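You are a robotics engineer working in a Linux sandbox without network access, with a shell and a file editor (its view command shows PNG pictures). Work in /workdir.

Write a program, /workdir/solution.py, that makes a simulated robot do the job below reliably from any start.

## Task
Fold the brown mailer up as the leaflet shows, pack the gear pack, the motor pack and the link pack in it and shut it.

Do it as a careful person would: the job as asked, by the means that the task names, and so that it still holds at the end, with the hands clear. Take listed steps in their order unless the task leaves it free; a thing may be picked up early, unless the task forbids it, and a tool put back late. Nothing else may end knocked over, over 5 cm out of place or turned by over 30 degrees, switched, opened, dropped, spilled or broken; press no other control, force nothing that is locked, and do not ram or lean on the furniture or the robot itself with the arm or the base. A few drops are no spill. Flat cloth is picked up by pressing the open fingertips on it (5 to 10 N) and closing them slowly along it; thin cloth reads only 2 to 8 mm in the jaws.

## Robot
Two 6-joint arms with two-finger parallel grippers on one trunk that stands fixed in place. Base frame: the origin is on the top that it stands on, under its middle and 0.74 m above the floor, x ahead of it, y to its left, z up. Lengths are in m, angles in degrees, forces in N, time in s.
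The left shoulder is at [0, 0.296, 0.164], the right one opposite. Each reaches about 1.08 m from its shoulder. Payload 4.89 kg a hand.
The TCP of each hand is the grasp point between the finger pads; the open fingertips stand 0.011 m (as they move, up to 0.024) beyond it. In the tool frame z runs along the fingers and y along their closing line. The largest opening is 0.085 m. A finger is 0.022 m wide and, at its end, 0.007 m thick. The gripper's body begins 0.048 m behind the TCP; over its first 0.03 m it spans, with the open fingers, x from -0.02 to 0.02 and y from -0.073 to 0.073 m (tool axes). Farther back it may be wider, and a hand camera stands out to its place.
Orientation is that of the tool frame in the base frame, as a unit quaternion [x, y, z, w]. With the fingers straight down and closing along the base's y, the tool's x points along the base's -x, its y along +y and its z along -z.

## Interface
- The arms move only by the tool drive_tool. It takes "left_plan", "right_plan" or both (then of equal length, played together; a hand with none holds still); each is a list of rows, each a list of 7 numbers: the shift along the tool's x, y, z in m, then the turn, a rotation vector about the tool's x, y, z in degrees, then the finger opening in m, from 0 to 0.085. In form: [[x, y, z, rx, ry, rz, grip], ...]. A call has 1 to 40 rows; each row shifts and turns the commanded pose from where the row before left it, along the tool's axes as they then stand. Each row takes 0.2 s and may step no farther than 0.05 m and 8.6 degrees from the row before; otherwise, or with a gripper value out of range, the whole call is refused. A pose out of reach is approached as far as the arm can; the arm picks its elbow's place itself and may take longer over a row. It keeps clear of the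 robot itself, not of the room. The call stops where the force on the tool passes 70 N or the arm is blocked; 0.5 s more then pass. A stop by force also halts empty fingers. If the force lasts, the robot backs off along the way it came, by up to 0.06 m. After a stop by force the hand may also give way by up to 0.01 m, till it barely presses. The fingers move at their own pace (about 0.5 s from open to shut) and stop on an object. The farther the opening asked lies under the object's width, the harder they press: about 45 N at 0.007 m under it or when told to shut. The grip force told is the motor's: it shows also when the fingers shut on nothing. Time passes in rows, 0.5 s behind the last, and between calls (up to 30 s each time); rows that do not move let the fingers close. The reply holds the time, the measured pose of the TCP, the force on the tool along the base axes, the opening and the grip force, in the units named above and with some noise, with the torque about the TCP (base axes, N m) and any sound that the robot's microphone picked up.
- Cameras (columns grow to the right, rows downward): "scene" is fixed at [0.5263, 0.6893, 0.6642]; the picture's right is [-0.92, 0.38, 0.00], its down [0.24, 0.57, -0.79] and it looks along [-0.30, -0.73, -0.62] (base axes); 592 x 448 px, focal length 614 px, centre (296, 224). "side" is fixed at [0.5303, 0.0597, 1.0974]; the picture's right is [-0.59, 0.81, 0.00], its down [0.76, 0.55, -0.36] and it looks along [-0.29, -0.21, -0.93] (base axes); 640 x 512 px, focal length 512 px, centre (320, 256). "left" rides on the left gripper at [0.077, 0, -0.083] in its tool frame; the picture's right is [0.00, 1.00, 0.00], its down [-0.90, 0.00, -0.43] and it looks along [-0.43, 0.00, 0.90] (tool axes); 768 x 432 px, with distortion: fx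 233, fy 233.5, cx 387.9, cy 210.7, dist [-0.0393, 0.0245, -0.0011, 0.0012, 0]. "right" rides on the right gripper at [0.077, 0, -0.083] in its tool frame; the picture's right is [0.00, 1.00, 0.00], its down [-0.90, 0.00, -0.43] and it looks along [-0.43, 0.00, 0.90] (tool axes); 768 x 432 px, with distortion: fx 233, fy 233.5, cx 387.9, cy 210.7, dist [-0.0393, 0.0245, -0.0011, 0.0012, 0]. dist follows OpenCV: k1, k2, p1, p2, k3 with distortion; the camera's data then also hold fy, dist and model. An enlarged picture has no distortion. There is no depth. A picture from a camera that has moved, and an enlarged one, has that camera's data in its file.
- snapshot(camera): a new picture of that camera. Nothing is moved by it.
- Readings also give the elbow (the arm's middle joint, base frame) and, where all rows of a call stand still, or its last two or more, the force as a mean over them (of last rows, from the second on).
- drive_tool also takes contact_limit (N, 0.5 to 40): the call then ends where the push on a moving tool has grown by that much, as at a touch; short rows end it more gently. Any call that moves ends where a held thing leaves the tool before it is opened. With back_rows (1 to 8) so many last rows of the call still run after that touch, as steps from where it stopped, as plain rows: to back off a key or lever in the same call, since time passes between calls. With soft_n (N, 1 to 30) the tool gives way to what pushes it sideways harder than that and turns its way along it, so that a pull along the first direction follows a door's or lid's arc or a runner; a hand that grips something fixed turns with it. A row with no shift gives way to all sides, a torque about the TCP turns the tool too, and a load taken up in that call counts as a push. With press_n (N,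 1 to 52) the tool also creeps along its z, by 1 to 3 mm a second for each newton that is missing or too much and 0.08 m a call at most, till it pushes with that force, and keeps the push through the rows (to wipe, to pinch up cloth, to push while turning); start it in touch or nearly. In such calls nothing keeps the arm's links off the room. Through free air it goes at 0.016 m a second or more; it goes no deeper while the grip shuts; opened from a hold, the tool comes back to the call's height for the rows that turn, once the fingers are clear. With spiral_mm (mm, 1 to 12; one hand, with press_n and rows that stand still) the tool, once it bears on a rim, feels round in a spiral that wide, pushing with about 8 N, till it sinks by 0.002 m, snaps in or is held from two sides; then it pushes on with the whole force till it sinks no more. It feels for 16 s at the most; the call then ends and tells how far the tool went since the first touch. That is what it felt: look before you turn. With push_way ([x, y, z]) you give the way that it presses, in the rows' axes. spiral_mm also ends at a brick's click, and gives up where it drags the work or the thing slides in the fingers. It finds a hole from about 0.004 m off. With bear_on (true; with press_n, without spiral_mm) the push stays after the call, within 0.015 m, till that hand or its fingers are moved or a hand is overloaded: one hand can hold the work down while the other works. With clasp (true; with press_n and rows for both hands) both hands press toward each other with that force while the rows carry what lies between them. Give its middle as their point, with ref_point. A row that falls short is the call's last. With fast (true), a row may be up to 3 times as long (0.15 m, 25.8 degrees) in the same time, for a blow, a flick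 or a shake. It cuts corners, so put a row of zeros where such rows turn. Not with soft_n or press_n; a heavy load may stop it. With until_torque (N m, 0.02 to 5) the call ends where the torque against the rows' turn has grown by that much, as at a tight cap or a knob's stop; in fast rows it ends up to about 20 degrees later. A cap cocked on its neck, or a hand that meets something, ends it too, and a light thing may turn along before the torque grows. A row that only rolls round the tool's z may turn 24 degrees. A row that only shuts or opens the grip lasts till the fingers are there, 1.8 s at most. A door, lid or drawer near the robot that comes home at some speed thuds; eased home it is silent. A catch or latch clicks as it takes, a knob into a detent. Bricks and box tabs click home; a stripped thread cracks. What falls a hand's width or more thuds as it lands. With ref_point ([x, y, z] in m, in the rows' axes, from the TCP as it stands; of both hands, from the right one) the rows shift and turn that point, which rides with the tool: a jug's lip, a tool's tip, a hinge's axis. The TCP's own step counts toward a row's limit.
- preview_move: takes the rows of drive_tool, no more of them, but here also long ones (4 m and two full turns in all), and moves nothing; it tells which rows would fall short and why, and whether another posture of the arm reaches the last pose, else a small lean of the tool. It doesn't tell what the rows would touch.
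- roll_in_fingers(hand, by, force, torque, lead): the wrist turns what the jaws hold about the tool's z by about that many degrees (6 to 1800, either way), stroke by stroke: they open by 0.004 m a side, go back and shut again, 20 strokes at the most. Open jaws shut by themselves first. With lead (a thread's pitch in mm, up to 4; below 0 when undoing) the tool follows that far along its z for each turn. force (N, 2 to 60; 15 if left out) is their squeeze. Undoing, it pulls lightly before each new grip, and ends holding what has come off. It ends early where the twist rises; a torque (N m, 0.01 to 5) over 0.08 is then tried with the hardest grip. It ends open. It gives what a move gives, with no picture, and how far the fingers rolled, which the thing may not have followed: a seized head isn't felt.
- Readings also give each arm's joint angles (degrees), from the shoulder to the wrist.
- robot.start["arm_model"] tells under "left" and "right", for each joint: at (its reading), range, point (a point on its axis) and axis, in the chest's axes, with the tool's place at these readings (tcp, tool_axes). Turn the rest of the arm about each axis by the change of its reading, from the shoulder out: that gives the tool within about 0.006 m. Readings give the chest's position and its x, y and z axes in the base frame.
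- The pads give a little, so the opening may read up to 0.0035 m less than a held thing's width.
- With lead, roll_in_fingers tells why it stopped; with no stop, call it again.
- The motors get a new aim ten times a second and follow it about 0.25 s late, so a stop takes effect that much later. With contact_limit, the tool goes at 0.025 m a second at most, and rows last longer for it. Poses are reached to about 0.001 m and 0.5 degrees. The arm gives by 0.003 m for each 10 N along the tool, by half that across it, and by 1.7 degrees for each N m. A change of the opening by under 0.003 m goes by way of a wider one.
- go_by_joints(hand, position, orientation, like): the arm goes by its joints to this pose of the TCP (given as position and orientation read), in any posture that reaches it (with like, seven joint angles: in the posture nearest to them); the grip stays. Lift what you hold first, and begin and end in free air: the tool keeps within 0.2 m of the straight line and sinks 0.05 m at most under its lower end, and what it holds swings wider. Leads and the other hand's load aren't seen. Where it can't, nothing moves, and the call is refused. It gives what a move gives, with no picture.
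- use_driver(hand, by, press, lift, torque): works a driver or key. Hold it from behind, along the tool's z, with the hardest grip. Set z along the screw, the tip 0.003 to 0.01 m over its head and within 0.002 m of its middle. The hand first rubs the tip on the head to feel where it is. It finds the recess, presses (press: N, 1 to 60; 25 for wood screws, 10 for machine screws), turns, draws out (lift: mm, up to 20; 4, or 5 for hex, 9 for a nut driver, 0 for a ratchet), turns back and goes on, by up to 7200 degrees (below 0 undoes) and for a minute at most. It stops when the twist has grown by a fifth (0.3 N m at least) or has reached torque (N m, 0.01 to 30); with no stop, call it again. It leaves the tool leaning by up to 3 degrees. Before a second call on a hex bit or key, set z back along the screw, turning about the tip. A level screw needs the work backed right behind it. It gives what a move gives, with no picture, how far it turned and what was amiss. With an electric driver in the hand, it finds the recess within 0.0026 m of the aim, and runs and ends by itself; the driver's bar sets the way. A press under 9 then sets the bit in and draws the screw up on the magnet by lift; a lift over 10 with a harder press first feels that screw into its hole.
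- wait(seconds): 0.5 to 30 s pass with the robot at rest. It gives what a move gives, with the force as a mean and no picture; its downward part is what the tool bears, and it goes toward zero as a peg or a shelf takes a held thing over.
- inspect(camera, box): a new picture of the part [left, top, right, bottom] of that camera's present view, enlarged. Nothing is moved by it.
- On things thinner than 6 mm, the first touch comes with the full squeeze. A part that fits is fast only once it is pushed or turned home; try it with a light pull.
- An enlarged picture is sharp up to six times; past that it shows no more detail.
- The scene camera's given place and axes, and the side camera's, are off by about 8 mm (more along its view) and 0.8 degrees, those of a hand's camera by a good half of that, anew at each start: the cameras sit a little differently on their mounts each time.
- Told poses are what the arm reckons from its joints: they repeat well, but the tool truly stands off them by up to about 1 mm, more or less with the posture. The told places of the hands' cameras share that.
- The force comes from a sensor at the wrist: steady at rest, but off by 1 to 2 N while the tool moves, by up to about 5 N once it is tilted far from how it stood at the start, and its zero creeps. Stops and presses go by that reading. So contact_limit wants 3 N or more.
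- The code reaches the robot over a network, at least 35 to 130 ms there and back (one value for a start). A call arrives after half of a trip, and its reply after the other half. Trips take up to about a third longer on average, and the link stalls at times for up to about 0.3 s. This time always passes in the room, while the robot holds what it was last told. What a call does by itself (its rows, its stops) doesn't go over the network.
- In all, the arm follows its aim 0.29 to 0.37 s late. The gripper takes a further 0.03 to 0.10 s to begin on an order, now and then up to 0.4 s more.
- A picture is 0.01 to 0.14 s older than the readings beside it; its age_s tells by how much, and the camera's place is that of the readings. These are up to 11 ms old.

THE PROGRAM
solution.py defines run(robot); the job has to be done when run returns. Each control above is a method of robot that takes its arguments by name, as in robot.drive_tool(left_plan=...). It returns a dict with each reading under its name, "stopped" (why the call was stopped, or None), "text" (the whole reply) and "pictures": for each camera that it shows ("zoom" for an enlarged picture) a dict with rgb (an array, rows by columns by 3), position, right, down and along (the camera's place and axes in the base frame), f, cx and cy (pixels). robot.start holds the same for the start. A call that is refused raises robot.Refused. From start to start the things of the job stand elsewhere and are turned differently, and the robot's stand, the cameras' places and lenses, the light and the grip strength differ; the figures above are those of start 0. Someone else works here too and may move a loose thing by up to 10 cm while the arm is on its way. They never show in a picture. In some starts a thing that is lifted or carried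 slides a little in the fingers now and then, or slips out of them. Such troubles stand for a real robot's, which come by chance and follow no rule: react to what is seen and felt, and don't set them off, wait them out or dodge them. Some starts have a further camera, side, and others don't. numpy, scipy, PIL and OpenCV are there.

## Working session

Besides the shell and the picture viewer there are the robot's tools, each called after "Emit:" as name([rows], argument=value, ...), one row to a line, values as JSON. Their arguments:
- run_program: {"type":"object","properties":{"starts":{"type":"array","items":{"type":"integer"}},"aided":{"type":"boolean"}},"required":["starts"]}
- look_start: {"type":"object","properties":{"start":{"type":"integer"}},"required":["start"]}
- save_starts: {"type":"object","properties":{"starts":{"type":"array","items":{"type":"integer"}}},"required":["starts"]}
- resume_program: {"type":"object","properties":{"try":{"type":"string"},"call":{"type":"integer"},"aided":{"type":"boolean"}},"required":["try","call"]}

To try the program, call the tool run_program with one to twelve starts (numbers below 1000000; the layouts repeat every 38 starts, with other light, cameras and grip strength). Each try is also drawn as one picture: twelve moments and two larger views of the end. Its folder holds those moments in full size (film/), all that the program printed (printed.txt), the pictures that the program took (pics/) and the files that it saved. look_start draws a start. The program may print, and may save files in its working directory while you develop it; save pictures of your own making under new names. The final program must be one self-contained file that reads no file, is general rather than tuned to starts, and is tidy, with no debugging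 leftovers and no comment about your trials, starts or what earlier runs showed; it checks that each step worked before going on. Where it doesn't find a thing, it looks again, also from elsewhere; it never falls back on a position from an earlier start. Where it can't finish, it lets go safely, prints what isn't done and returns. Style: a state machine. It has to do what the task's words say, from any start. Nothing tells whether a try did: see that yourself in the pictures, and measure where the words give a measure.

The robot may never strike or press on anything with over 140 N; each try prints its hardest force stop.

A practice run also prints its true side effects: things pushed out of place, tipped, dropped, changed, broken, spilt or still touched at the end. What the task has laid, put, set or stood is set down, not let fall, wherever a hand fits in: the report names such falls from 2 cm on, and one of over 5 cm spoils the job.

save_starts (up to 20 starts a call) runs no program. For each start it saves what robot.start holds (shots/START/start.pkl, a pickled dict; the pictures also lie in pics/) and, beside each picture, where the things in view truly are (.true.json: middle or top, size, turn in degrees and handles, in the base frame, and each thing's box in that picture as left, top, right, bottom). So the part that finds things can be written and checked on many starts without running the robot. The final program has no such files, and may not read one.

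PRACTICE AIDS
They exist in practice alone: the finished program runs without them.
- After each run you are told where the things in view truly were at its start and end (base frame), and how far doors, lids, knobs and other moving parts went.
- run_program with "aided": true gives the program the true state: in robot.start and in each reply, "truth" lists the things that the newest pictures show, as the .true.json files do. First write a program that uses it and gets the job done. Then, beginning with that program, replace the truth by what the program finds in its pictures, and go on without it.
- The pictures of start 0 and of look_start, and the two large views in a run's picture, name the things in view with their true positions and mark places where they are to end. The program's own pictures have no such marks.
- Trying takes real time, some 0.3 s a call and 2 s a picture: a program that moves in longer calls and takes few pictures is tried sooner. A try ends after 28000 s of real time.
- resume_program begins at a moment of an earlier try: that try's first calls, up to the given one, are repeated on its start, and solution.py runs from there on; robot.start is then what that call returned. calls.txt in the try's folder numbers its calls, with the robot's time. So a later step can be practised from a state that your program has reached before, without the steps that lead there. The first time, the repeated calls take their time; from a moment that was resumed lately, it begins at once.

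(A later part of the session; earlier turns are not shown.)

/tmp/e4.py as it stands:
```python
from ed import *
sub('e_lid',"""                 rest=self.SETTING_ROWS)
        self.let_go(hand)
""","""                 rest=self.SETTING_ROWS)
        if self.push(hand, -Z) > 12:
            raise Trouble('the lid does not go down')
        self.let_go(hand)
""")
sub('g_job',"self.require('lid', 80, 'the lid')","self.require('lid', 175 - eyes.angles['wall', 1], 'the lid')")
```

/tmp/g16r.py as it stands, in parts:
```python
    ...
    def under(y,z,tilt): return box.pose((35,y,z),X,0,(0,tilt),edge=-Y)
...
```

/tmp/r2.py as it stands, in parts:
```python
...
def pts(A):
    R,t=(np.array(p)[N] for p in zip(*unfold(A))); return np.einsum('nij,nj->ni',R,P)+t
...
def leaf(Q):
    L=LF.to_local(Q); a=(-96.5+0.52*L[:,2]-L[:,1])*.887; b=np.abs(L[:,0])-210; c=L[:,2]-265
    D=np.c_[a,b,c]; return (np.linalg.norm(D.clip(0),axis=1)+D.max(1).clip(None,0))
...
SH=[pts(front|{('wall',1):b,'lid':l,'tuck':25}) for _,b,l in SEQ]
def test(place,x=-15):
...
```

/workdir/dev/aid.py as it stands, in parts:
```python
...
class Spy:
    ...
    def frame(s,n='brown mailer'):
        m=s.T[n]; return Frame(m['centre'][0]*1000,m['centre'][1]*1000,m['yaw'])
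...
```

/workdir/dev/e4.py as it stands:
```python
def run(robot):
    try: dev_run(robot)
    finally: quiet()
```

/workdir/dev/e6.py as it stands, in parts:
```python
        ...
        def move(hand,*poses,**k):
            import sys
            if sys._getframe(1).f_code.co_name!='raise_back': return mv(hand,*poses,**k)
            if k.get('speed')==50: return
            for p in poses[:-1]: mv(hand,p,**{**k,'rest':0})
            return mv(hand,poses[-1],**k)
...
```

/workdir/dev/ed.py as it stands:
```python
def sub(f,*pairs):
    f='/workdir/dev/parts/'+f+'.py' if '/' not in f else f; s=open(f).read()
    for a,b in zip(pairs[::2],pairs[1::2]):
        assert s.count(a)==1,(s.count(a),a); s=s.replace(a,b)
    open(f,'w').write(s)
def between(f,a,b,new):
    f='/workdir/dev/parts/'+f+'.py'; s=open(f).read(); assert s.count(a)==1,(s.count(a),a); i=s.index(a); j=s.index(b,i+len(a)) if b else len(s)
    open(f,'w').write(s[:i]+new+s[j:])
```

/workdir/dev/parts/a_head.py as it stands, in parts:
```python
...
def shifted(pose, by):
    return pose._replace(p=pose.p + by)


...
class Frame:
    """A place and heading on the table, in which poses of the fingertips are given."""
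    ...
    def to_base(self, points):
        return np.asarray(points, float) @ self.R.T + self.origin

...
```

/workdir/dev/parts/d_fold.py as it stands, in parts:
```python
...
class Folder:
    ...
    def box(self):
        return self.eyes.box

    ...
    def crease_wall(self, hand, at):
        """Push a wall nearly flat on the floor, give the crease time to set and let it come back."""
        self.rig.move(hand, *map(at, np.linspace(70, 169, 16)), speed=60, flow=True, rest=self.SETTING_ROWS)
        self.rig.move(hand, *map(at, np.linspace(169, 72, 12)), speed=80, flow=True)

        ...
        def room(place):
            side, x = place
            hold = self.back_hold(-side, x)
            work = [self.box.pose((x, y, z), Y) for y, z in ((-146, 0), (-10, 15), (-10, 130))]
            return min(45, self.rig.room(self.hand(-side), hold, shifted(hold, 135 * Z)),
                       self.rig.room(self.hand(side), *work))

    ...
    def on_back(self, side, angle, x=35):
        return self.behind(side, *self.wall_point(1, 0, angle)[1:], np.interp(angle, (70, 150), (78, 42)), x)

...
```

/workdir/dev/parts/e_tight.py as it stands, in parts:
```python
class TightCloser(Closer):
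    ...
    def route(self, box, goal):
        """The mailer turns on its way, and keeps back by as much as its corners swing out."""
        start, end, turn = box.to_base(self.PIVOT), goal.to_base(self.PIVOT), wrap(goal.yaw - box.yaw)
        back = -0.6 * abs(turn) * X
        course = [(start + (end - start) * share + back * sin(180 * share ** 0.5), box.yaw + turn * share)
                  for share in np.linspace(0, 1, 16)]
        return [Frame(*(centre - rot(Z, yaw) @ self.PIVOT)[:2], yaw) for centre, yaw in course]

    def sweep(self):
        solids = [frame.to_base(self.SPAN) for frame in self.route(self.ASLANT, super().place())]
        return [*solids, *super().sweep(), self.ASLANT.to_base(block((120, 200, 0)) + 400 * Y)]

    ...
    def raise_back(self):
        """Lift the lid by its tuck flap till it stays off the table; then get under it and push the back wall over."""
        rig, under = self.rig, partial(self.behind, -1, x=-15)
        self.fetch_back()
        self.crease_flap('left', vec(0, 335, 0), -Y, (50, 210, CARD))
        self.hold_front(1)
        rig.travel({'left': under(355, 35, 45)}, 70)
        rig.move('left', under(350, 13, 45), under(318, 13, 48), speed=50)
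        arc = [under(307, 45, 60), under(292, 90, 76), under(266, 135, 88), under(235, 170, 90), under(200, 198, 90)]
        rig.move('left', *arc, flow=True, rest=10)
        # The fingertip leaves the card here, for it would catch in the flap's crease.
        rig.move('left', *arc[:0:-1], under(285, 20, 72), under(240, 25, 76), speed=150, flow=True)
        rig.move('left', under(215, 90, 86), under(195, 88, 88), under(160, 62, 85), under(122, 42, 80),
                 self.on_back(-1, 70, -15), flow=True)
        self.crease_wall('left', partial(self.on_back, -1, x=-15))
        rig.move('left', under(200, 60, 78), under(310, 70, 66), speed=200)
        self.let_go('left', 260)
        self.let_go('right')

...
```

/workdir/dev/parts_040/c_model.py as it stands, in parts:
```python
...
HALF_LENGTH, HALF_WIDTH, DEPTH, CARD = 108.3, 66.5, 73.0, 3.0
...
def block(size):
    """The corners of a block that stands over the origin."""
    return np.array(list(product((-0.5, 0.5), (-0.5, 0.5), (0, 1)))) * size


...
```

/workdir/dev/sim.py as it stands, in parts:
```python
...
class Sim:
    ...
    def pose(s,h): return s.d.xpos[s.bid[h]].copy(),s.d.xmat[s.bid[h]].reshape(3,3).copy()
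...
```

```bash
cd /workdir && cat > /tmp/r3.py <<'E'
import sys; sys.path.insert(0,'/tmp')
from r2 import *
def at(box,grip=0): return box.pose((78,-HALF_WIDTH,48),X,grip,(8,0))
up=pts(front|{('wall',1):85,'lid':-43,'tuck':15})
for place in [(148,52,-54),(140,65,-60),(160,50,-50),(155,45,-53),(165,40,-50),(175,35,-47),(190,-50,-27),(180,-70,-35)]:
    r=test(place); box=Frame(*place)
    r1=F.route(F.ASLANT,box); r2=F.route(box,F.CLOSE_BY)
    h=box.pose((48,-39,3),-Y,60)
    print(place,{k:round(v) for k,v in r.items()},'slide',[round(rig.room('right',*map(at,r))) for r in(r1,r2)],round(rig.room('right',shifted(at(box,36),80*Z))),'hold',round(rig.room('right',h,shifted(h,60*Z),shifted(h,135*Z))),
      'leaf',round(min(leaf(b.to_base(SH[0])).min() for b in r1)),round(min(leaf(b.to_base(up)).min() for b in r2)),
      'mast',[round(min(np.linalg.norm(b.to_base(SH[0][SH[0][:,2]>4])[:,:2],axis=1).min() for b in r)) for r in(r1,r2)])
E
python3 /tmp/r3.py; grep -n "def clearance" -A32 dev/sim.py | cut -c1-220
```

```text
(148, 52, -54) {'leaf': 21, 'mast': 84, 'room': 41, 'card': 25, 'aleaf': 55} slide [45, 38] 57 hold 15 leaf 9 66 mast [78, 79]
(140, 65, -60) {'leaf': 19, 'mast': 87, 'room': 41, 'card': 30, 'aleaf': 35} slide [20, 17] 36 hold 0 leaf 9 66 mast [80, 84]
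(160, 50, -50) {'leaf': 25, 'mast': 88, 'room': 41, 'card': 17, 'aleaf': 70} slide [58, 53] 72 hold 26 leaf 9 66 mast [78, 83]
(155, 45, -53) {'leaf': 17, 'mast': 84, 'room': 41, 'card': 29, 'aleaf': 52} slide [56, 48] 67 hold 19 leaf 9 66 mast [78, 80]
(165, 40, -50) {'leaf': 17, 'mast': 85, 'room': 41, 'card': 26, 'aleaf': 60} slide [56, 52] 71 hold 29 leaf 9 66 mast [77, 81]
(175, 35, -47) {'leaf': 16, 'mast': 73, 'room': 41, 'card': 23, 'aleaf': 66} slide [58, 52] 72 hold 39 leaf 9 66 mast [73, 73]
(190, -50, -27) {'leaf': 31, 'mast': 75, 'room': 41, 'card': 42, 'aleaf': 105} slide [52, 43] 68 hold 49 leaf 9 31 mast [14, 9]
(180, -70, -35) {'leaf': 28, 'mast': 69, 'room': 41, 'card': 77, 'aleaf': 59} slide [42, 37] 26 hold 41 leaf 9 52 mast [3, 5]
98:def clearance(caps):
99-    out=[]
100-    if len(caps)==2:
101-        for a,A in caps['left'].items():
102-            for b,B in caps['right'].items():
103-                if a in('base','sh') and b in('base','sh'): continue
104-                out.append((segd(A[0],A[1],B[0],B[1])-A[2]-B[2],f'L{a}-R{b}'))
105-    for h,C in caps.items():
106-        for a in('fore','w1','w2','w3','cam','fing'):
107-            A=C[a]
108-            for b,B in MAST.items(): out.append((segd(A[0],A[1],B[0],B[1])-A[2]-B[2],f'{h} {a}-{b}'))
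109-            if a in('w1','w2','fore'): out.append((min(A[0][2],A[1][2])-A[2],f'{h} {a}-table'))
110-            if a!='fore':
111-                for b in('base','sh','upper')+(('fore',) if a in('cam','fing','w3') else ()):
112-                    B=C[b]; out.append((segd(A[0],A[1],B[0],B[1])-A[2]-B[2],f'{h} {a}-{b}'))
113-    return min(out)
114-def things(s):
115-    th={}
116-    for f in glob.glob(f'/workdir/shots/{s}/pics/*.true.json'):
117-        for t in json.load(open(f))['things']: th[t['name']]=t
118-    return th
119-class Refused(Exception): pass
120-class Sim:
121-    Refused=Refused
122-    def __init__(s,start=6,mu=0.6,edge=0.47,place=None,muf=0.7):
123-        st=pickle.load(open(f'/workdir/shots/{start}/start.pkl','rb')); th=things(start)
124-        if place: th['brown mailer'].update(centre=[*place[:2],.002],yaw=place[2])
125-        s.H=('left','right'); s.th=th
126-        s.cmd={h:(np.array(st[h+'_position']),Rot.from_quat(st[h+'_orientation']).as_matrix()) for h in s.H}
127-        s.m=mujoco.MjModel.from_xml_string(build(th,s.cmd,mu,edge,muf)); s.d=mujoco.MjData(s.m); mujoco.mj_forward(s.m,s.d)
128-        s.arm={h:Arm(st['arm_model'][h]) for h in s.H}; s.model=st['arm_model']
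129-        s.names=[p[0] for p in PAN[1:]]; s.qa=np.array([s.m.joint(n).qposadr[0] for n in s.names]); s.hi=np.zeros(len(s.qa)); s.lo=s.hi.copy()
130-        s.bid={h:s.m.body(h).id for h in s.H}; s.va={h:s.m.joint(h).dofadr[0] for h in s.H}
```

```bash
cd /workdir && cat > /tmp/e1.py <<'E'
from ed import *
between('e_tight',"        arc = [under(307","        self.crease_wall('left'","""        arc = [under(307, 45, 60), under(292, 90, 76), under(266, 135, 88), under(235, 170, 90), under(205, 194, 90)]
        rig.move('left', *arc, flow=True, rest=10)
        # From here on the knuckle bears the lid, for the fingertip would catch in the creases.
        rig.move('left', *arc[:0:-1], under(292, 48, 72), speed=150, flow=True)
        rig.move('left', under(200, 47, 72), under(125, 35, 66), under(106, 39, 67), self.on_back(-1, 70, -15),
                 speed=70, flow=True)
""")
between('e_tight',"    ASLANT, CLOSE_BY =","        # The hands need room behind","""    # The places for raising the front and the back wall, with the lid clear of the left arm's shoulder.
    ASLANT = {-1: Frame(207, 108, -25), 1: Frame(168, 38, -49)}
    CLOSE_BY = Frame(305, 10, -90)

    def place(self):
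        for end, place in self.ASLANT.items():
            if self.eyes.angles['wall', end] < 60:
                return place
""")
between('e_tight',"    def sweep(self):","    def haul","""    def sweep(self):
        square, solids = super().place(), super().sweep()
        for place in self.ASLANT.values():
            solids += [frame.to_base(self.SPAN) for frame in self.route(place, square)]
            solids.append(place.to_base(block((120, 200, 0)) + 400 * Y))
        return solids

""")
E
PYTHONPATH=dev python3 /tmp/e1.py && dev/l16 - LEFT_EARS; grep -A1 -E 'raise_back|crease_wall' /tmp/l16.log| tail -16 | sed 's/  */ /g' | cut -c1-250; dev/build dev/e4.py
```

```text
== SURVEY 0
== FRONT_WALL 10
   SEE (140,7,-86.0) q=0.97 err(-0.1,0.3,0.0)
   SEE (210,85,-30.0) q=0.97 err(0.1,-0.2,-0.1)
   SEE (207,104,-25.8) q=0.96 err(0.1,-0.4,-0.0)
Trouble with raising the front wall: the rim slipped off the fingertip
   SEE (208,105,-25.3) q=0.97 err(0.3,-0.4,-0.1) FW=25/26 RFE=-0/-0 LFE=0/-0
== FRONT_WALL 85
   SEE (208,105,-25.3) q=0.97 err(0.3,-0.4,-0.1)
   SEE (209,106,-25.1) q=0.95 err(0.3,-0.3,-0.1) FW=91/93 RFE=-38/-38 LFE=-47/-48
== BACK_WALL 101
   SEE (168,38,-48.9) q=0.95 err(0.2,0.1,0.0) FW=90/93
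   SEE (167,35,-48.5) q=0.87 err(0.2,0.1,0.0) BW=92/92 FW=90/93 L=-49/-48 TF=-0/16 RBE=-48/-48 LBE=-46/-48
   SEE (305,10,-89.9) q=0.87 err(0.0,0.1,-0.0) TF=-0/16
== RIGHT_EARS 156
   SEE (301,13,-92.5) q=0.86 err(0.2,0.1,-0.0) TF=-0/16 RBE=84/89 RFE=85/88
== LEFT_EARS 172
END brown(301,13,2,-92,0) gear (400,-425,8,90,0) motor(241,-380,8,120,0) link (150,-325,8,45,0) FW=91 BW=89 L=-49 TF=16 LFE=-48 LB
real	0m58.203s
125 188s pry L(0.7,331.6,21.3) F(-0,-0,-0) w45   | 
   WARN {'left w3-leaflet': 9}
134 206s raise_back L(15.9,361.7,30.0) F(-0,-0,-0) w0   | 
   WARN {'left fing-leaflet': 1, 'left w3-leaflet': 5}
135 207s raise_back L(15.7,324.4,7.8) F(-0,-0,-0) w0   | 
   WARN {'left fing-leaflet': 5, 'left w3-leaflet': -8}
136 212s raise_back L(15.1,206.9,194.0) F(0,0,-0) w0   | BW=27 L=28 TF=34
   WARN {'left w3-leaflet': -6, 'left fing-leaflet': 2}
137 214s raise_back L(15.5,295.9,41.3) F(0,0,-0) w0   | BW=3 L=8 TF=28
   WARN {'left w3-leaflet': -8, 'left fing-leaflet': 2}
138 217s raise_back L(14.5,91.8,49.7) F(-0,3,-1) w0   | BW=68 L=11
   WARN {'left w3-leaflet': -10, 'left w2-leaflet': 0}
141 228s raise_back L(16.2,315.5,63.6) F(0,0,0) w0   | 
   WARN {'left w3-leaflet': -3, 'left w2-leaflet': -7, 'left fing-leaflet': 4}
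142 229s let_go L(16.2,315.5,250.3) F(0,0,-0) w0   | 
   WARN {'left w3-leaflet': 5}
134 206s raise_back L(15.9,361.7,30.0) F(-0,-0,-0) w0 | 
 pk 8.8 32.7 right pada|base 4.3, right padb|base 4.3 WARN {'left fing-leaflet': 1, 'left w3-leaflet': 5}
135 207s raise_back L(15.7,324.4,7.8) F(-0,-0,-0) w0 | 
 pk 4.3 32.6 right pada|base 4.3, right padb|base 4.2 WARN {'left fing-leaflet': 5, 'left w3-leaflet': -8}
136 212s raise_back L(15.1,206.9,194.0) F(0,0,-0) w0 | BW=27 L=28 TF=34
 pk 7.9 32.5 right pada|base 4.3, right padb|base 4.2, left padb|tuck flap 0.6, left pada|tuck flap 0.6 WARN {'left w3-leaflet': -6, 'left fing-leaflet': 2}
137 214s raise_back L(15.5,295.9,41.3) F(0,0,-0) w0 | BW=3 L=8 TF=28
 pk 13.1 32.5 right pada|base 4.3, right padb|base 4.2, left padb|tuck flap 0.8, left pada|tuck flap 0.6 WARN {'left w3-leaflet': -8, 'left fing-leaflet': 2}
138 217s raise_back L(14.5,91.8,49.7) F(-0,3,-1) w0 | BW=68 L=11
 pk 9.9 32.6 right pada|base 4.6, right padb|base 4.5, left follb|tuck flap 1.8, left padb|lid 2.9, left follb|lid 2.5, left padb|back wall 3.8 WARN {'left w3-leaflet': -10, 'left w2-leaflet': 0}
139 224s crease_wall L(14.2,20.9,16.3) F(-0,5,28) w0 | brown(166,35,1,-48,0) BW=168 L=-83 TF=8 LBE=-90 RBE=-90
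 pk 37.0 32.6 right pada|base 5.7, right padb|base 5.7, left padb|back wall 6.9, right body|tuck flap 0.5, left pada|back wall 17.5, right body|lid 0.9 
140 226s crease_wall L(14.8,90.0,50.1) F(0,0,0) w0 | brown(166,36,1,-48,0) BW=92 L=-48 TF=16 LBE=-48 RBE=-48
 pk 27.3 32.6 right pada|base 5.0, right padb|base 5.0, left pada|back wall 12.4, right body|lid 0.5, left padb|back wall 2.2 
141 228s raise_back L(16.2,315.5,63.6) F(0,0,0) w0 | 
 pk 11.5 32.6 right pada|base 4.4, right padb|base 4.3 WARN {'left w3-leaflet': -3, 'left w2-leaflet': -7, 'left fing-leaflet': 4}
2043 solution.py
```

```bash
cd /workdir && grep -n "leaflet" dev/sim.py | cut -c1-330; cat > /tmp/r3.py <<'E'
import sys; sys.path.insert(0,'/tmp')
from r2 import *
for x in(-15,0,15,35): print(x,{k:round(v) for k,v in test((168,38,-49),x).items()})
E
python3 /tmp/r3.py
```

```text
63:    leaflet='<geom name="leaflet" type="box" pos="0.553 -0.04 0.131" euler="0 27.5 2" size=".003 .21 .149" rgba=".9 .9 .8 1"/>' if edge>.6 else ''
67:<worldbody><geom name="table" type="box" pos="{edge-.5} 0 -0.02" size=".5 .7 .02" friction="{.42 if edge>.6 else .6}" priority="{int(edge>.6)}" rgba=".7 .75 .8 1"/>{leaflet}{card}{hands}{packs}</worldbody><equality>{eq}</equality><actuator>{act}</actuator></mujoco>'''
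160:            if s.m.geom_contype[c.geom1]>1 or s.m.geom_contype[c.geom2]>1 or 'leaflet' in(a,b):
179:                        if d<.01 and s.d.time>5: s.warn[f'{h} {n}-leaflet']=min(s.warn.get(f'{h} {n}-leaflet',99),round(d*1000))
241:            items.append((10 if nm=='leaflet' else 9 if nm=='base' else np.linalg.norm(c.mean(0))+(.3 if nm in('front wall','back wall') else 0),c,col))
-15 {'leaf': 18, 'mast': 80, 'room': 41, 'card': 25, 'aleaf': 62}
0 {'leaf': 18, 'mast': 80, 'room': 41, 'card': 22, 'aleaf': 76}
15 {'leaf': 18, 'mast': 80, 'room': 41, 'card': 19, 'aleaf': 90}
35 {'leaf': 18, 'mast': 80, 'room': 41, 'card': 15, 'aleaf': 109}
```

```bash
cd /workdir && sed -n 174,180p dev/sim.py | cut -c1-260; cat > /tmp/e1.py <<'E'
from ed import *
sub('e_tight',"partial(self.behind, -1, x=-15)","partial(self.behind, -1, x=0)","self.on_back(-1, 70, -15)","self.on_back(-1, 70, 0)","partial(self.on_back, -1, x=-15)","partial(self.on_back, -1, x=0)")
E
PYTHONPATH=dev python3 /tmp/e1.py; dev/build dev/e4.py
```

```text
        if s.m.geom_pos[0][0]>.1:
            for h in hs:
                for n,(a,b,r) in s.arm[h].caps(s.arm[h].q).items():
                    for p in(a,b,(a+b)/2):
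                        d=min(max((.478+.52*p[2]-p[0])*.887,abs(p[1])-.27,p[2]-.265),.76-p[0])-r
                        if d<.01 and s.d.time>5: s.warn[f'{h} {n}-leaflet']=min(s.warn.get(f'{h} {n}-leaflet',99),round(d*1000))
        pts=np.array([s.d.body(p[0]).xpos+s.d.body(p[0]).xmat.reshape(3,3)@[(x-p[2][0])/1000,(y-p[2][1])/1000,0] for p in PAN if 'lid' in p[0] or 'tuck' in p[0] for x,y in p[4]+[np.mean(p[4],0)]])
2043 solution.py
```

Emit:
run_program(starts=[16,54,92], aided=true)

```text
start 16: the program ran to its end; ended at 927 s after 500 calls; force stops 5, the hardest at 84 N; side effects: none; picture: runs/046_start16/film.png
truly, at the start (base frame, m): brown mailer middle [0.14, 0.007, 0.002], turned -86.0 degrees; gear pack middle [0.207, 0.366, 0.008], turned -22.0 degrees; brown mailer inside top [0.144, 0.007, 0.003], turned -86.0 degrees; motor pack middle [0.241, -0.38, 0.009], turned 120.0 degrees; link pack middle [0.31, -0.278, 0.008], turned 72.0 degrees; leaflet middle [0.573, -0.04, 0.133], turned -88.0 degrees; brown mailer tuck flap middle [0.441, 0.026, 0.002], turned to -0.0 degrees (shut 90.0, open 0.0); brown mailer lid middle [0.344, 0.02, 0.002], turned to 0.0 degrees (shut 90.0, open 0.0); brown mailer left lid wing middle [0.336, 0.145, 0.002], turned to 0.0 degrees (shut 90.0, open 0.0); brown mailer right lid wing middle [0.352, -0.104, 0.002], turned to 0.0 degrees (shut 90.0, open 0.0)
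truly, at the end (base frame, m): brown mailer middle [0.142, 0.002, 0.002], turned -123.0 degrees; gear pack middle [0.124, -0.059, 0.011], turned 148.0 degrees; brown mailer inside top [0.145, 0.0, 0.003], turned -123.0 degrees; motor pack middle [0.155, -0.007, 0.012], turned 148.0 degrees; link pack middle [0.173, 0.047, 0.011], turned 149.0 degrees; brown mailer tuck flap middle [0.156, -0.006, 0.209], turned to 72.2 degrees (shut 90.0, open 0.0); brown mailer left lid wing middle [0.219, 0.066, 0.136], turned to 93.7 degrees (shut 90.0, open 0.0); brown mailer lid middle [0.19, -0.029, 0.139], turned to 6.2 degrees (shut 90.0, open 0.0); brown mailer left wall top middle [0.2, 0.091, 0.075], turned to 90.4 degrees (shut 90.0, open 0.0); brown mailer right lid wing middle [0.109, -0.111, 0.137], turned to 53.9 degrees (shut 90.0, open 0.0); brown mailer right wall top middle [0.085, -0.086, 0.074], turned to 94.8 degrees (shut 90.0, open 0.0); brown mailer left outer wall middle [0.201, 0.093, 0.038], turned to 89.6 degrees (shut 90.0, open 0.0); brown mailer left inner wall middle [0.198, 0.087, 0.038], turned to 89.0 degrees (shut 90.0, open 0.0); brown mailer left back ear middle [0.229, 0.071, 0.036], turned to 89.6 degrees (shut 90.0, open 0.0); brown mailer left front ear middle [0.17, 0.11, 0.036], turned to 89.6 degrees (shut 90.0, open 0.0); brown mailer front wall middle [0.087, 0.039, 0.038], turned to 91.0 degrees (shut 90.0, open 0.0)
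truly, parts that move: brown mailer tuck flap turns from 90 (shut) to 0 (open) degrees: -0 at the start, -0 to 115.6 on the way, 72.2 at the end; brown mailer lid turns from 90 (shut) to 0 (open) degrees: 0 at the start, -84 to 27 on the way, 6.2 at the end; brown mailer left lid wing turns from 90 (shut) to 0 (open) degrees: 0 at the start, 0 to 162.9 on the way, 93.7 at the end; brown mailer right lid wing turns from 90 (shut) to 0 (open) degrees: 0 at the start, -0.4 to 118.9 on the way, 53.9 at the end; brown mailer right back ear turns from 90 (shut) to 0 (open) degrees: 0 at the start, -76.6 to 148.9 on the way, 89.6 at the end; brown mailer left back ear turns from 90 (shut) to 0 (open) degrees: 0 at the start, -76.6 to 147.3 on the way, 89.6 at the end; brown mailer right inner wall turns from 90 (shut) to 0 (open) degrees: 0 at the start, -0.5 to 120 on the way, 85.4 at the end; brown mailer right wall top turns from 90 (shut) to 0 (open) degrees: 0 at the start, 0 to 96.3 on the way, 94.8 at the end

start 54: the program ran to its end; ended at 859 s after 446 calls; force stops 0; side effects: none; picture: runs/046_start54/film.png
truly, at the start (base frame, m): brown mailer middle [0.14, 0.007, 0.002], turned -86.0 degrees; gear pack middle [0.207, 0.366, 0.008], turned -22.0 degrees; brown mailer inside top [0.144, 0.007, 0.003], turned -86.0 degrees; motor pack middle [0.241, -0.38, 0.009], turned 120.0 degrees; link pack middle [0.31, -0.278, 0.008], turned 72.0 degrees; leaflet middle [0.573, -0.04, 0.133], turned -88.0 degrees; brown mailer tuck flap middle [0.441, 0.026, 0.002], turned to -0.0 degrees (shut 90.0, open 0.0); brown mailer left lid wing middle [0.336, 0.145, 0.002], turned to 0.0 degrees (shut 90.0, open 0.0); brown mailer lid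 middle [0.344, 0.02, 0.002], turned to 0.0 degrees (shut 90.0, open 0.0); brown mailer right lid wing middle [0.352, -0.104, 0.002], turned to 0.0 degrees (shut 90.0, open 0.0); brown mailer back wall middle [0.243, 0.014, 0.002], turned to 0.0 degrees (shut 90.0, open 0.0); brown mailer left back ear middle [0.233, 0.148, 0.002], turned to 0.0 degrees (shut 90.0, open 0.0)
truly, at the end (base frame, m): brown mailer middle [0.303, 0.004, 0.002], turned -88.0 degrees; gear pack middle [0.309, -0.049, 0.011], turned -179.0 degrees; brown mailer inside top [0.307, 0.004, 0.003], turned -88.0 degrees; motor pack middle [0.31, 0.007, 0.012], turned -179.0 degrees; link pack middle [0.306, 0.059, 0.011], turned -179.0 degrees; brown mailer left wall top middle [0.3, 0.109, 0.074], turned to 94.2 degrees (shut 90.0, open 0.0); brown mailer right wall top middle [0.306, -0.101, 0.074], turned to 92.6 degrees (shut 90.0, open 0.0); brown mailer left lid wing middle [0.301, 0.099, 0.047], turned to 94.3 degrees (shut 90.0, open 0.0); brown mailer left outer wall middle [0.3, 0.112, 0.038], turned to 89.7 degrees (shut 90.0, open 0.0); brown mailer right lid wing middle [0.306, -0.091, 0.047], turned to 94.2 degrees (shut 90.0, open 0.0); brown mailer right outer wall middle [0.306, -0.104, 0.038], turned to 89.6 degrees (shut 90.0, open 0.0); brown mailer left inner wall middle [0.3, 0.105, 0.038], turned to 85.2 degrees (shut 90.0, open 0.0); brown mailer left front ear middle [0.264, 0.108, 0.037], turned to 89.6 degrees (shut 90.0, open 0.0); brown mailer right front ear middle [0.27, -0.102, 0.037], turned to 89.6 degrees (shut 90.0, open 0.0); brown mailer right inner wall middle [0.306, -0.097, 0.038], turned to 86.9 degrees (shut 90.0, open 0.0); brown mailer left back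 ear middle [0.336, 0.11, 0.037], turned to 89.6 degrees (shut 90.0, open 0.0)
truly, parts that move: brown mailer tuck flap turns from 90 (shut) to 0 (open) degrees: -0 at the start, -0 to 116 on the way, 89.8 at the end; brown mailer left lid wing turns from 90 (shut) to 0 (open) degrees: 0 at the start, 0 to 163.3 on the way, 94.3 at the end; brown mailer lid turns from 90 (shut) to 0 (open) degrees: 0 at the start, -83.6 to 89.8 on the way, 89.8 at the end; brown mailer right lid wing turns from 90 (shut) to 0 (open) degrees: 0 at the start, -0.5 to 163.8 on the way, 94.2 at the end; brown mailer back wall turns from 90 (shut) to 0 (open) degrees: 0 at the start, -0.1 to 161.4 on the way, 85.4 at the end; brown mailer left back ear turns from 90 (shut) to 0 (open) degrees: 0 at the start, -78.1 to 147.8 on the way, 89.6 at the end; brown mailer right back ear turns from 90 (shut) to 0 (open) degrees: 0 at the start, -78.1 to 148.9 on the way, 89.6 at the end; brown mailer right inner wall turns from 90 (shut) to 0 (open) degrees: 0 at the start, -0.5 to 119.7 on the way, 86.9 at the end

start 92: the program ran to its end; ended at 891 s after 471 calls; force stops 5, the hardest at 91 N; side effects: order is still touched; picture: runs/046_start92/film.png
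truly, at the start (base frame, m): brown mailer middle [0.14, 0.007, 0.002], turned -86.0 degrees; gear pack middle [0.207, 0.366, 0.008], turned -22.0 degrees; brown mailer inside top [0.144, 0.007, 0.003], turned -86.0 degrees; motor pack middle [0.241, -0.38, 0.009], turned 120.0 degrees; link pack middle [0.31, -0.278, 0.008], turned 72.0 degrees; leaflet middle [0.573, -0.04, 0.133], turned -88.0 degrees; brown mailer tuck flap middle [0.441, 0.026, 0.002], turned to -0.0 degrees (shut 90.0, open 0.0); brown mailer left lid wing middle [0.336, 0.145, 0.002], turned to 0.0 degrees (shut 90.0, open 0.0); brown mailer lid middle [0.344, 0.02, 0.002], turned to 0.0 degrees (shut 90.0, open 0.0); brown mailer right lid wing middle [0.352, -0.104, 0.002], turned to 0.0 degrees (shut 90.0, open 0.0); brown mailer back wall middle [0.243, 0.014, 0.002], turned to 0.0 degrees (shut 90.0, open 0.0); brown mailer left back ear middle [0.233, 0.148, 0.002], turned to 0.0 degrees (shut 90.0, open 0.0)
truly, at the end (base frame, m): brown mailer middle [0.148, 0.033, 0.026], turned -125.0 degrees; gear pack middle [0.134, -0.027, 0.027], turned 145.0 degrees; brown mailer inside top [0.152, 0.031, 0.026], turned -125.0 degrees; motor pack middle [0.168, 0.014, 0.026], turned 145.0 degrees; link pack middle [0.206, 0.061, 0.024], turned 145.0 degrees; brown mailer tuck flap middle [0.249, -0.036, 0.209], turned to 67.9 degrees (shut 90.0, open 0.0); brown mailer lid middle [0.247, -0.035, 0.126], turned to 3.6 degrees (shut 90.0, open 0.0); brown mailer right lid wing middle [0.166, -0.119, 0.135], turned to 48.8 degrees (shut 90.0, open 0.0); brown mailer right wall top middle [0.111, -0.069, 0.094], turned to 93.7 degrees (shut 90.0, open 0.0); brown mailer left lid wing middle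 [0.28, 0.056, 0.138], turned to 96.6 degrees (shut 90.0, open 0.0); brown mailer right inner wall middle [0.102, -0.058, 0.06], turned to 85.8 degrees (shut 90.0, open 0.0); brown mailer right outer wall middle [0.098, -0.064, 0.06], turned to 89.6 degrees (shut 90.0, open 0.0); brown mailer right back ear middle [0.13, -0.082, 0.046], turned to 89.6 degrees (shut 90.0, open 0.0); brown mailer right front ear middle [0.072, -0.042, 0.072], turned to 89.6 degrees (shut 90.0, open 0.0); brown mailer back wall middle [0.212, -0.011, 0.034], turned to 85.2 degrees (shut 90.0, open 0.0); brown mailer front wall middle [0.109, 0.06, 0.084], turned to 90.9 degrees (shut 90.0, open 0.0)
truly, parts that move: brown mailer tuck flap turns from 90 (shut) to 0 (open) degrees: -0 at the start, -0 to 114.5 on the way, 67.9 at the end; brown mailer left lid wing turns from 90 (shut) to 0 (open) degrees: 0 at the start, -0.4 to 167.1 on the way, 96.6 at the end; brown mailer lid turns from 90 (shut) to 0 (open) degrees: 0 at the start, -83.6 to 26.7 on the way, 3.6 at the end; brown mailer right lid wing turns from 90 (shut) to 0 (open) degrees: 0 at the start, -0.4 to 108.7 on the way, 48.8 at the end; brown mailer back wall turns from 90 (shut) to 0 (open) degrees: 0 at the start, -0.1 to 161.6 on the way, 85.2 at the end; brown mailer left back ear turns from 90 (shut) to 0 (open) degrees: 0 at the start, -78.7 to 148.4 on the way, 89.6 at the end; brown mailer right back ear turns from 90 (shut) to 0 (open) degrees: 0 at the start, -78.7 to 147.2 on the way, 89.6 at the end; brown mailer right inner wall turns from 90 (shut) to 0 (open) degrees: 0 at the start, -0.3 to 120.4 on the way, 85.8 at the end
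```

```bash
cd /workdir; for s in 16 54 92; do echo "--- $s"; grep -E 'Trouble' runs/046_start$s/printed.txt | cut -c1-130 | head -4;  sed -n '/== LID/,$p' runs/046_start$s/printed.txt | grep -vE 'look_from|release|let_go' | sed -E 's/  */ /g; s/(gear|motor|link) ?\([^)]*\) ?//g' | cut -c1-150 | head -$((s==16?42:s==54?0:20)); done
```

```text
--- 16
Trouble with tucking the lid in: stopped in row 25 (right hand): the force on the tool passed its limit at 71 N (the readings are 
Trouble with tucking the lid in: stopped in row 3 (right hand): the force on the tool passed its limit at 70 N (the readings are f
Trouble with tucking the lid in: stopped in row 25 (right hand): the force on the tool passed its limit at 72 N (the readings are 
Trouble with tucking the lid in: stopped in row 6 (right hand): the force on the tool passed its limit at 73 N (the readings are f
== LID 373
 SEE (327,3,-89.7) q=0.77 err(-0.1,0.6,0.3) TF=-1/21 RBE=83/90 RFE=86/90 RLW=-8/0 LBE=81/90 LFE=85/90 LLW=-5/-0
377 690s raise_lid R(188.2,169.5,151.6) F(-0,1,3) w70 | 
378 692s raise_lid R(126.8,137.2,123.4) F(0,3,-1) w70 | 
379 693s pinch R(126.2,135.6,124.4) F(0,2,1) w3 | brown(327,2,2,-90,0) 
380 698s raise_lid R(127.7,43.4,148.1) F(2,0,7) w3 | brown(328,3,2,-89,0) L=27
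381 700s raise_lid R(184.6,69.6,191.5) F(-0,2,-0) w40 | brown(327,1,2,-88,0) RLW=1
 SEE (327,2,-88.1) q=0.76 err(-1.4,0.5,-0.1) L=7/5 TF=7/21 RBE=83/90 RFE=86/90 LBE=81/90 LFE=85/90
== RIGHT_WING 384
385 707s hold_lid L(-16.4,71.9,294.6) F(-0,-1,0) w85 | 
386 708s hold_lid L(-16.8,72.6,244.3) F(-0,-0,0) w85 | 
387 710s hold_lid L(-16.4,74.3,213.4) F(-1,0,3) w15 | TF=19 L=0
388 716s pinch L(-15.4,75.8,213.6) F(-1,1,3) w3 | brown(326,2,2,-88,0) TF=3 L=3
389 718s fold_wing R(181.0,132.3,155.6) F(0,2,-0) w0 | 
390 719s fold_wing R(135.1,110.6,155.1) F(1,2,-0) w0 | 
391 727s fold_wing R(115.2,95.8,154.1) F(14,-2,-2) w0 | brown(278,60,19,-89,8) TF=22 L=-14 RLW=119
392 729s fold_wing R(215.0,51.0,155.9) F(1,2,-0) w0 | brown(278,54,15,-89,7) L=-17 RLW=68
 SEE (286,50,-93.2) q=0.83 err(-0.7,1.5,-0.2) FW=88/91 L=-1/-6 RBE=81/90 RFE=85/90 RLW=69/67 LBE=83/90 LFE=86/90
== LEFT_WING 397
398 738s hold_lid R(13.2,113.3,291.0) F(1,0,-1) w85 | 
399 740s hold_lid R(13.7,105.5,242.2) F(1,0,0) w85 | 
400 742s hold_lid R(14.3,79.3,212.4) F(1,1,-0) w14 | L=-1
401 743s pinch R(14.2,80.9,212.9) F(1,2,3) w3 | brown(283,49,2,-93,0) TF=4 L=2
402 746s fold_wing L(-181.1,135.9,155.4) F(-4,1,-1) w0 | 
403 747s fold_wing L(-135.9,115.1,155.3) F(-4,2,-2) w0 | 
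404 754s fold_wing L(-54.7,58.0,156.0) F(-4,1,-2) w0 | brown(277,49,2,-93,0) TF=6 L=-1 LLW=163
405 756s fold_wing L(-163.1,12.1,156.4) F(-3,2,-2) w0 | brown(277,50,2,-93,0) LLW=94
 SEE (278,51,-93.0) q=0.81 err(-0.8,0.9,0.0) RBE=83/90 RFE=86/90 LBE=84/90 LFE=86/90 LLW=91/94
== SHUT 410
411 765s hold_down L(-117.4,11.3,95.9) F(-4,3,-3) w30 | 
412 766s hold_down L(-117.4,11.6,68.0) F(-4,2,-2) w30 | 
413 768s hold_down L(-118.0,11.7,61.4) F(-5,-6,25) w36 | LOW=90
414 771s hold_lid R(13.8,99.1,293.4) F(1,1,1) w85 | 
415 772s hold_lid R(14.1,93.2,243.6) F(1,2,0) w85 | 
416 774s hold_lid R(14.0,74.5,239.2) F(0,2,-0) w14 | L=-0
417 775s pinch R(13.1,74.6,240.1) F(0,2,3) w3 | brown(277,49,2,-93,0) TF=2 L=4
418 779s fold_tuck R(12.9,124.2,181.3) F(0,0,6) w3 | brown(278,49,2,-93,0) TF=116 L=-36
419 781s fold_tuck R(13.7,21.2,213.3) F(2,1,4) w3 | TF=65 L=13
420 783s fold_tuck R(12.7,-26.5,228.1) F(-0,0,2) w30 | brown(279,49,2,-93,0) TF=63 L=6
421 787s shut R(-2.2,80.4,184.8) F(-0,1,2) w75 | TF=74
422 793s shut R(-1.2,12.2,138.5) F(1,10,12) w72 stopped in row 25 (right hand): the force on the tool passed its limit at 71 N (the readin | brown(244
Trouble with tucking the lid in: stopped in row 25 (right hand): the force on the tool passed its limit at 71 N (the readings are from after the stop)
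--- 54
--- 92
Trouble with tucking the lid in: stopped in row 25 (right hand): the force on the tool passed its limit at 80 N (the readings are 
Trouble with tucking the lid in: stopped in row 6 (right hand): the force on the tool passed its limit at 80 N (the readings are f
Trouble with tucking the lid in: stopped in row 7 (right hand): the force on the tool passed its limit at 83 N (the readings are f
Trouble with tucking the lid in: stopped in row 7 (right hand): the force on the tool passed its limit at 81 N (the readings are f
== LID 352
 SEE (324,-0,-89.4) q=0.72 err(1.1,0.5,0.6) TF=7/21 RBE=82/90 RFE=85/90 RLW=-4/1 LBE=83/90 LFE=85/90 LWT=90/93 LIW=90/86 LLW=-4/-0
356 673s raise_lid R(189.0,169.7,151.1) F(-0,-1,0) w70 | 
357 675s raise_lid R(128.3,136.0,123.3) F(-0,-1,-0) w70 | 
358 676s pinch R(126.9,134.5,123.7) F(-1,-2,2) w3 | brown(325,0,2,-90,0) L=-46
359 681s raise_lid R(128.6,41.6,147.3) F(-2,-1,4) w3 | brown(327,0,2,-89,0) L=27
360 683s raise_lid R(186.0,71.1,191.4) F(-1,-1,1) w40 | brown(326,0,2,-89,0) 
 SEE (326,-1,-88.5) q=0.68 err(1.1,0.1,0.5) L=5/5 TF=15/21 RBE=84/90 RFE=86/90 LBE=84/90 LFE=86/90 LWT=90/93 LIW=90/86
== RIGHT_WING 363
364 690s hold_lid L(-12.9,71.2,294.4) F(0,-1,0) w85 | 
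365 691s hold_lid L(-13.7,72.0,244.5) F(0,0,2) w85 | 
366 693s hold_lid L(-13.4,73.1,213.0) F(-0,0,3) w15 | TF=19 L=-0
367 700s pinch L(-13.1,79.9,213.5) F(-0,1,4) w3 | brown(320,-1,2,-88,0) TF=5 L=1
368 702s fold_wing R(183.4,132.3,155.5) F(-0,-1,0) w0 | 
369 703s fold_wing R(138.7,111.3,155.5) F(-0,-1,0) w0 | 
370 711s fold_wing R(115.7,92.5,155.5) F(7,-0,-1) w0 | brown(281,61,15,-91,7) TF=21 L=-16 RLW=109
371 713s fold_wing R(220.9,45.2,155.6) F(-1,-1,0) w0 | brown(279,55,14,-89,7) RLW=61
 SEE (286,50,-92.9) q=0.56 err(0.6,2.1,-0.9) BW=75/86 FW=77/91 L=12/-6 RBE=79/90 RFE=79/90 RLW=68/61 LBE=81/90 LFE=83/90 LWT=90/93 LIW=90/86 LLW=3/-0
== LEFT_WING 376
377 723s hold_lid R(17.2,100.3,292.2) F(0,-0,-0) w85 | 
```

```bash
cd /workdir && f(){ sed -n '/== RIGHT_WING/,/== SHUT/p' $1 | grep -E 'pinch|fold_wing.*LW=|release|SEE' | sed -E 's/  */ /g; s/(gear|motor|link) ?\([^)]*\) ?//g; s/[RL][BF]E=[0-9/]* ?//g' | cut -c1-120; }; f runs/046_start54/printed.txt; sed -n '/== SHUT/,$p' runs/046_start54/printed.txt | grep -E 'shut|fold_tuck|hold_down|leave' | sed -E 's/  */ /g; s/(gear|motor|link) ?\([^)]*\) ?//g' | cut -c1-130; for r in runs/034_start*; do echo $r; f $r/printed.txt | grep -E 'pinch|LW=1[0-9][0-9]' | sed -E 's/^[0-9]+ //; s/[LR]\([-0-9.,]*\) //' | tr '\n' ';' | cut -c1-330; echo; done
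```

```text
404 765s pinch L(-14.2,73.9,214.0) F(-0,1,1) w3 | brown(326,-2,2,-89,0) TF=1 L=3
407 777s fold_wing R(54.6,53.3,155.9) F(1,-1,-1) w0 | brown(319,-2,2,-89,0) TF=5 L=-0 RLW=164
408 779s fold_wing R(163.6,7.2,155.7) F(0,0,-1) w0 | brown(318,-2,2,-89,0) RLW=95
409 780s release L(-14.2,81.7,214.2) F(0,1,-0) w40 | TF=12
 SEE (318,-2,-89.2) q=0.71 err(-0.3,-0.1,-0.2) TF=15/12 RIW=90/87 RLW=93/95 LWT=90/94 LIW=90/85
417 793s pinch R(15.7,77.7,212.6) F(0,1,-0) w3 | brown(313,-2,2,-89,0) TF=3 L=1
420 804s fold_wing L(-54.8,60.8,156.9) F(-1,-1,0) w0 | brown(300,-3,2,-89,0) TF=9 LLW=163 L=-5
421 807s fold_wing L(-163.8,14.1,157.7) F(1,1,0) w0 | brown(301,-2,2,-89,0) LLW=94
422 808s release R(15.4,89.6,214.7) F(0,0,-1) w40 | TF=12 L=-4
 SEE (302,-2,-89.4) q=0.81 err(-0.3,1.1,-0.4) FW=84/91 RIW=90/87 LWT=90/94 LIW=90/85 LLW=92/94
427 816s hold_down L(-116.7,11.7,96.7) F(-0,-0,0) w30 | 
428 817s hold_down L(-116.9,11.4,68.4) F(-0,0,0) w30 | 
429 819s hold_down L(-117.1,11.8,62.3) F(-5,-8,26) w33 | LOW=90
434 830s fold_tuck R(14.8,122.5,181.0) F(-2,2,4) w3 | brown(303,-3,2,-89,0) TF=116 L=-37
435 832s fold_tuck R(15.0,18.7,213.6) F(1,0,1) w3 | TF=64 L=13
436 834s fold_tuck R(13.9,-28.1,228.6) F(-0,1,-2) w30 | TF=63 L=6
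437 838s shut R(-1.4,79.9,184.9) F(1,0,3) w75 | TF=73
438 844s shut R(-1.9,-27.7,115.1) F(-0,-1,0) w42 stopped in row 25 (right hand): the held thing left the tool; the commanded pose 
439 845s shut R(-2.0,-36.8,97.4) F(0,-3,3) w42 | TF=105 L=74
440 852s shut R(-1.7,-49.0,76.0) F(-0,-1,1) w44 | TF=90 L=90 FW=90
442 855s leave_back L(-237.9,15.0,180.3) F(1,0,-1) w30 | brown(303,4,2,-88,0) 
The mailer is folded, packed and shut.
runs/034_start109
536s pinch F(-1,0,0) w3 | brown(309,3,2,-88,0) L=2 TF=1;548s fold_wing F(5,-1,2) w0 | brown(307,4,2,-88,0) L=1 RLW=157 TF=2;564s pinch F(0,-0,0) w3 | L=4 TF=-1;575s fold_wing F(-3,-0,-2) w0 | brown(302,2,2,-88,0) LLW=163 L=2 TF=2;

runs/034_start51
502s pinch F(-1,-1,0) w3 | TF=-0;514s fold_wing F(2,-2,0) w0 | brown(324,2,2,-87,0) RLW=159 L=3 TF=2;529s pinch F(0,0,0) w3 | L=4 TF=1;540s fold_wing F(-2,-3,-1) w0 | brown(323,2,2,-87,0) LLW=158 L=3 TF=2;

runs/034_start52
575s pinch F(-0,0,1) w3 | L=4 TF=0;587s fold_wing F(3,0,-1) w0 | brown(330,0,2,-89,0) RLW=159 L=2 TF=2;604s pinch F(0,-0,2) w3 | BW=86 L=4 TF=1;616s fold_wing F(-4,-3,2) w0 | brown(328,-1,2,-89,0) L=3 TF=2 LLW=158;

runs/034_start53
527s pinch F(-0,-1,0) w3 | brown(330,-3,2,-88,0) L=4 TF=0;538s fold_wing F(2,-3,-1) w0 | brown(327,-3,2,-88,0) L=2 TF=2 RLW=158;553s pinch F(-0,0,1) w3 | L=3 TF=-0;565s fold_wing F(-0,-2,-0) w0 | brown(326,-3,2,-88,0) LLW=158;

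runs/034_start56
563s pinch F(0,-0,-0) w3 | L=3 TF=0;574s fold_wing F(1,0,-2) w0 | brown(328,-4,2,-90,0) RLW=159 L=1 TF=2;589s pinch F(1,-0,1) w3 | L=4 TF=0;601s fold_wing F(-2,2,-3) w0 | brown(327,-4,2,-90,0) L=2 LLW=161 TF=1;

runs/034_start57
521s pinch F(0,-0,1) w3 | brown(328,1,2,-88,0) L=4 TF=1;533s fold_wing F(1,-1,0) w0 | brown(324,1,2,-88,0) L=2 TF=2 RLW=160;549s pinch F(-1,-0,-0) w3 | brown(325,1,2,-87,0) L=4 TF=1;561s fold_wing F(1,-2,5) w0 | brown(322,-1,2,-87,0) LLW=159 L=2 TF=2;

runs/034_start58
543s pinch F(-0,-0,0) w3 | L=3 TF=-0;555s fold_wing F(1,-3,1) w0 | brown(326,-5,2,-88,0) RLW=160 L=2 TF=2;571s pinch F(-1,1,2) w3 | brown(326,-5,2,-88,0) L=4 TF=-0;582s fold_wing F(-3,-2,1) w0 | brown(323,-6,2,-87,0) L=2 LLW=160 TF=1;

runs/034_start59
510s pinch F(-1,-0,0) w3 | brown(329,3,2,-89,0) L=4 TF=0;522s fold_wing F(-2,-2,1) w0 | brown(325,3,2,-89,0) RLW=159 L=2 TF=2;538s pinch F(0,0,0) w3 | brown(326,2,2,-89,0) L=4 TF=0;550s fold_wing F(-1,-0,1) w0 | brown(323,2,2,-89,0) L=3 TF=2 LLW=159;

runs/034_start61
520s pinch F(-0,-0,0) w3 | L=4 TF=0;532s fold_wing F(-0,0,-2) w0 | brown(329,0,2,-90,0) RLW=160 L=2 TF=2;547s pinch F(0,1,2) w3 | L=3 TF=0;559s fold_wing F(2,-1,-3) w0 | brown(333,-1,2,-90,0) LLW=157;

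runs/034_start62
516s pinch F(1,1,0) w3 | ;528s fold_wing F(-2,-1,-1) w0 | brown(324,-3,2,-89,0) RLW=160 L=3 TF=2;544s pinch F(-1,1,1) w3 | L=5 TF=0;556s fold_wing F(0,-0,-1) w0 | brown(320,-4,2,-89,0) L=2 LLW=159 TF=2;

runs/034_start64
538s pinch F(0,0,1) w3 | TF=-0;550s fold_wing F(2,-0,0) w0 | brown(323,0,2,-87,0) L=3 RLW=161 TF=2;565s pinch F(0,1,2) w3 | L=4 TF=0;577s fold_wing F(-1,-2,-0) w0 | brown(321,-2,2,-87,0) BW=85 LLW=158 L=3 TF=1;

runs/034_start65
550s pinch F(1,-0,0) w3 | brown(331,0,2,-89,0) L=4 TF=0;562s fold_wing F(0,-0,1) w0 | brown(327,1,2,-89,0) L=2 RLW=160 TF=2;579s pinch F(0,0,0) w3 | L=4 TF=0;591s fold_wing F(3,-4,0) w0 | brown(325,-1,2,-89,0) L=2 TF=2 LLW=159;
```

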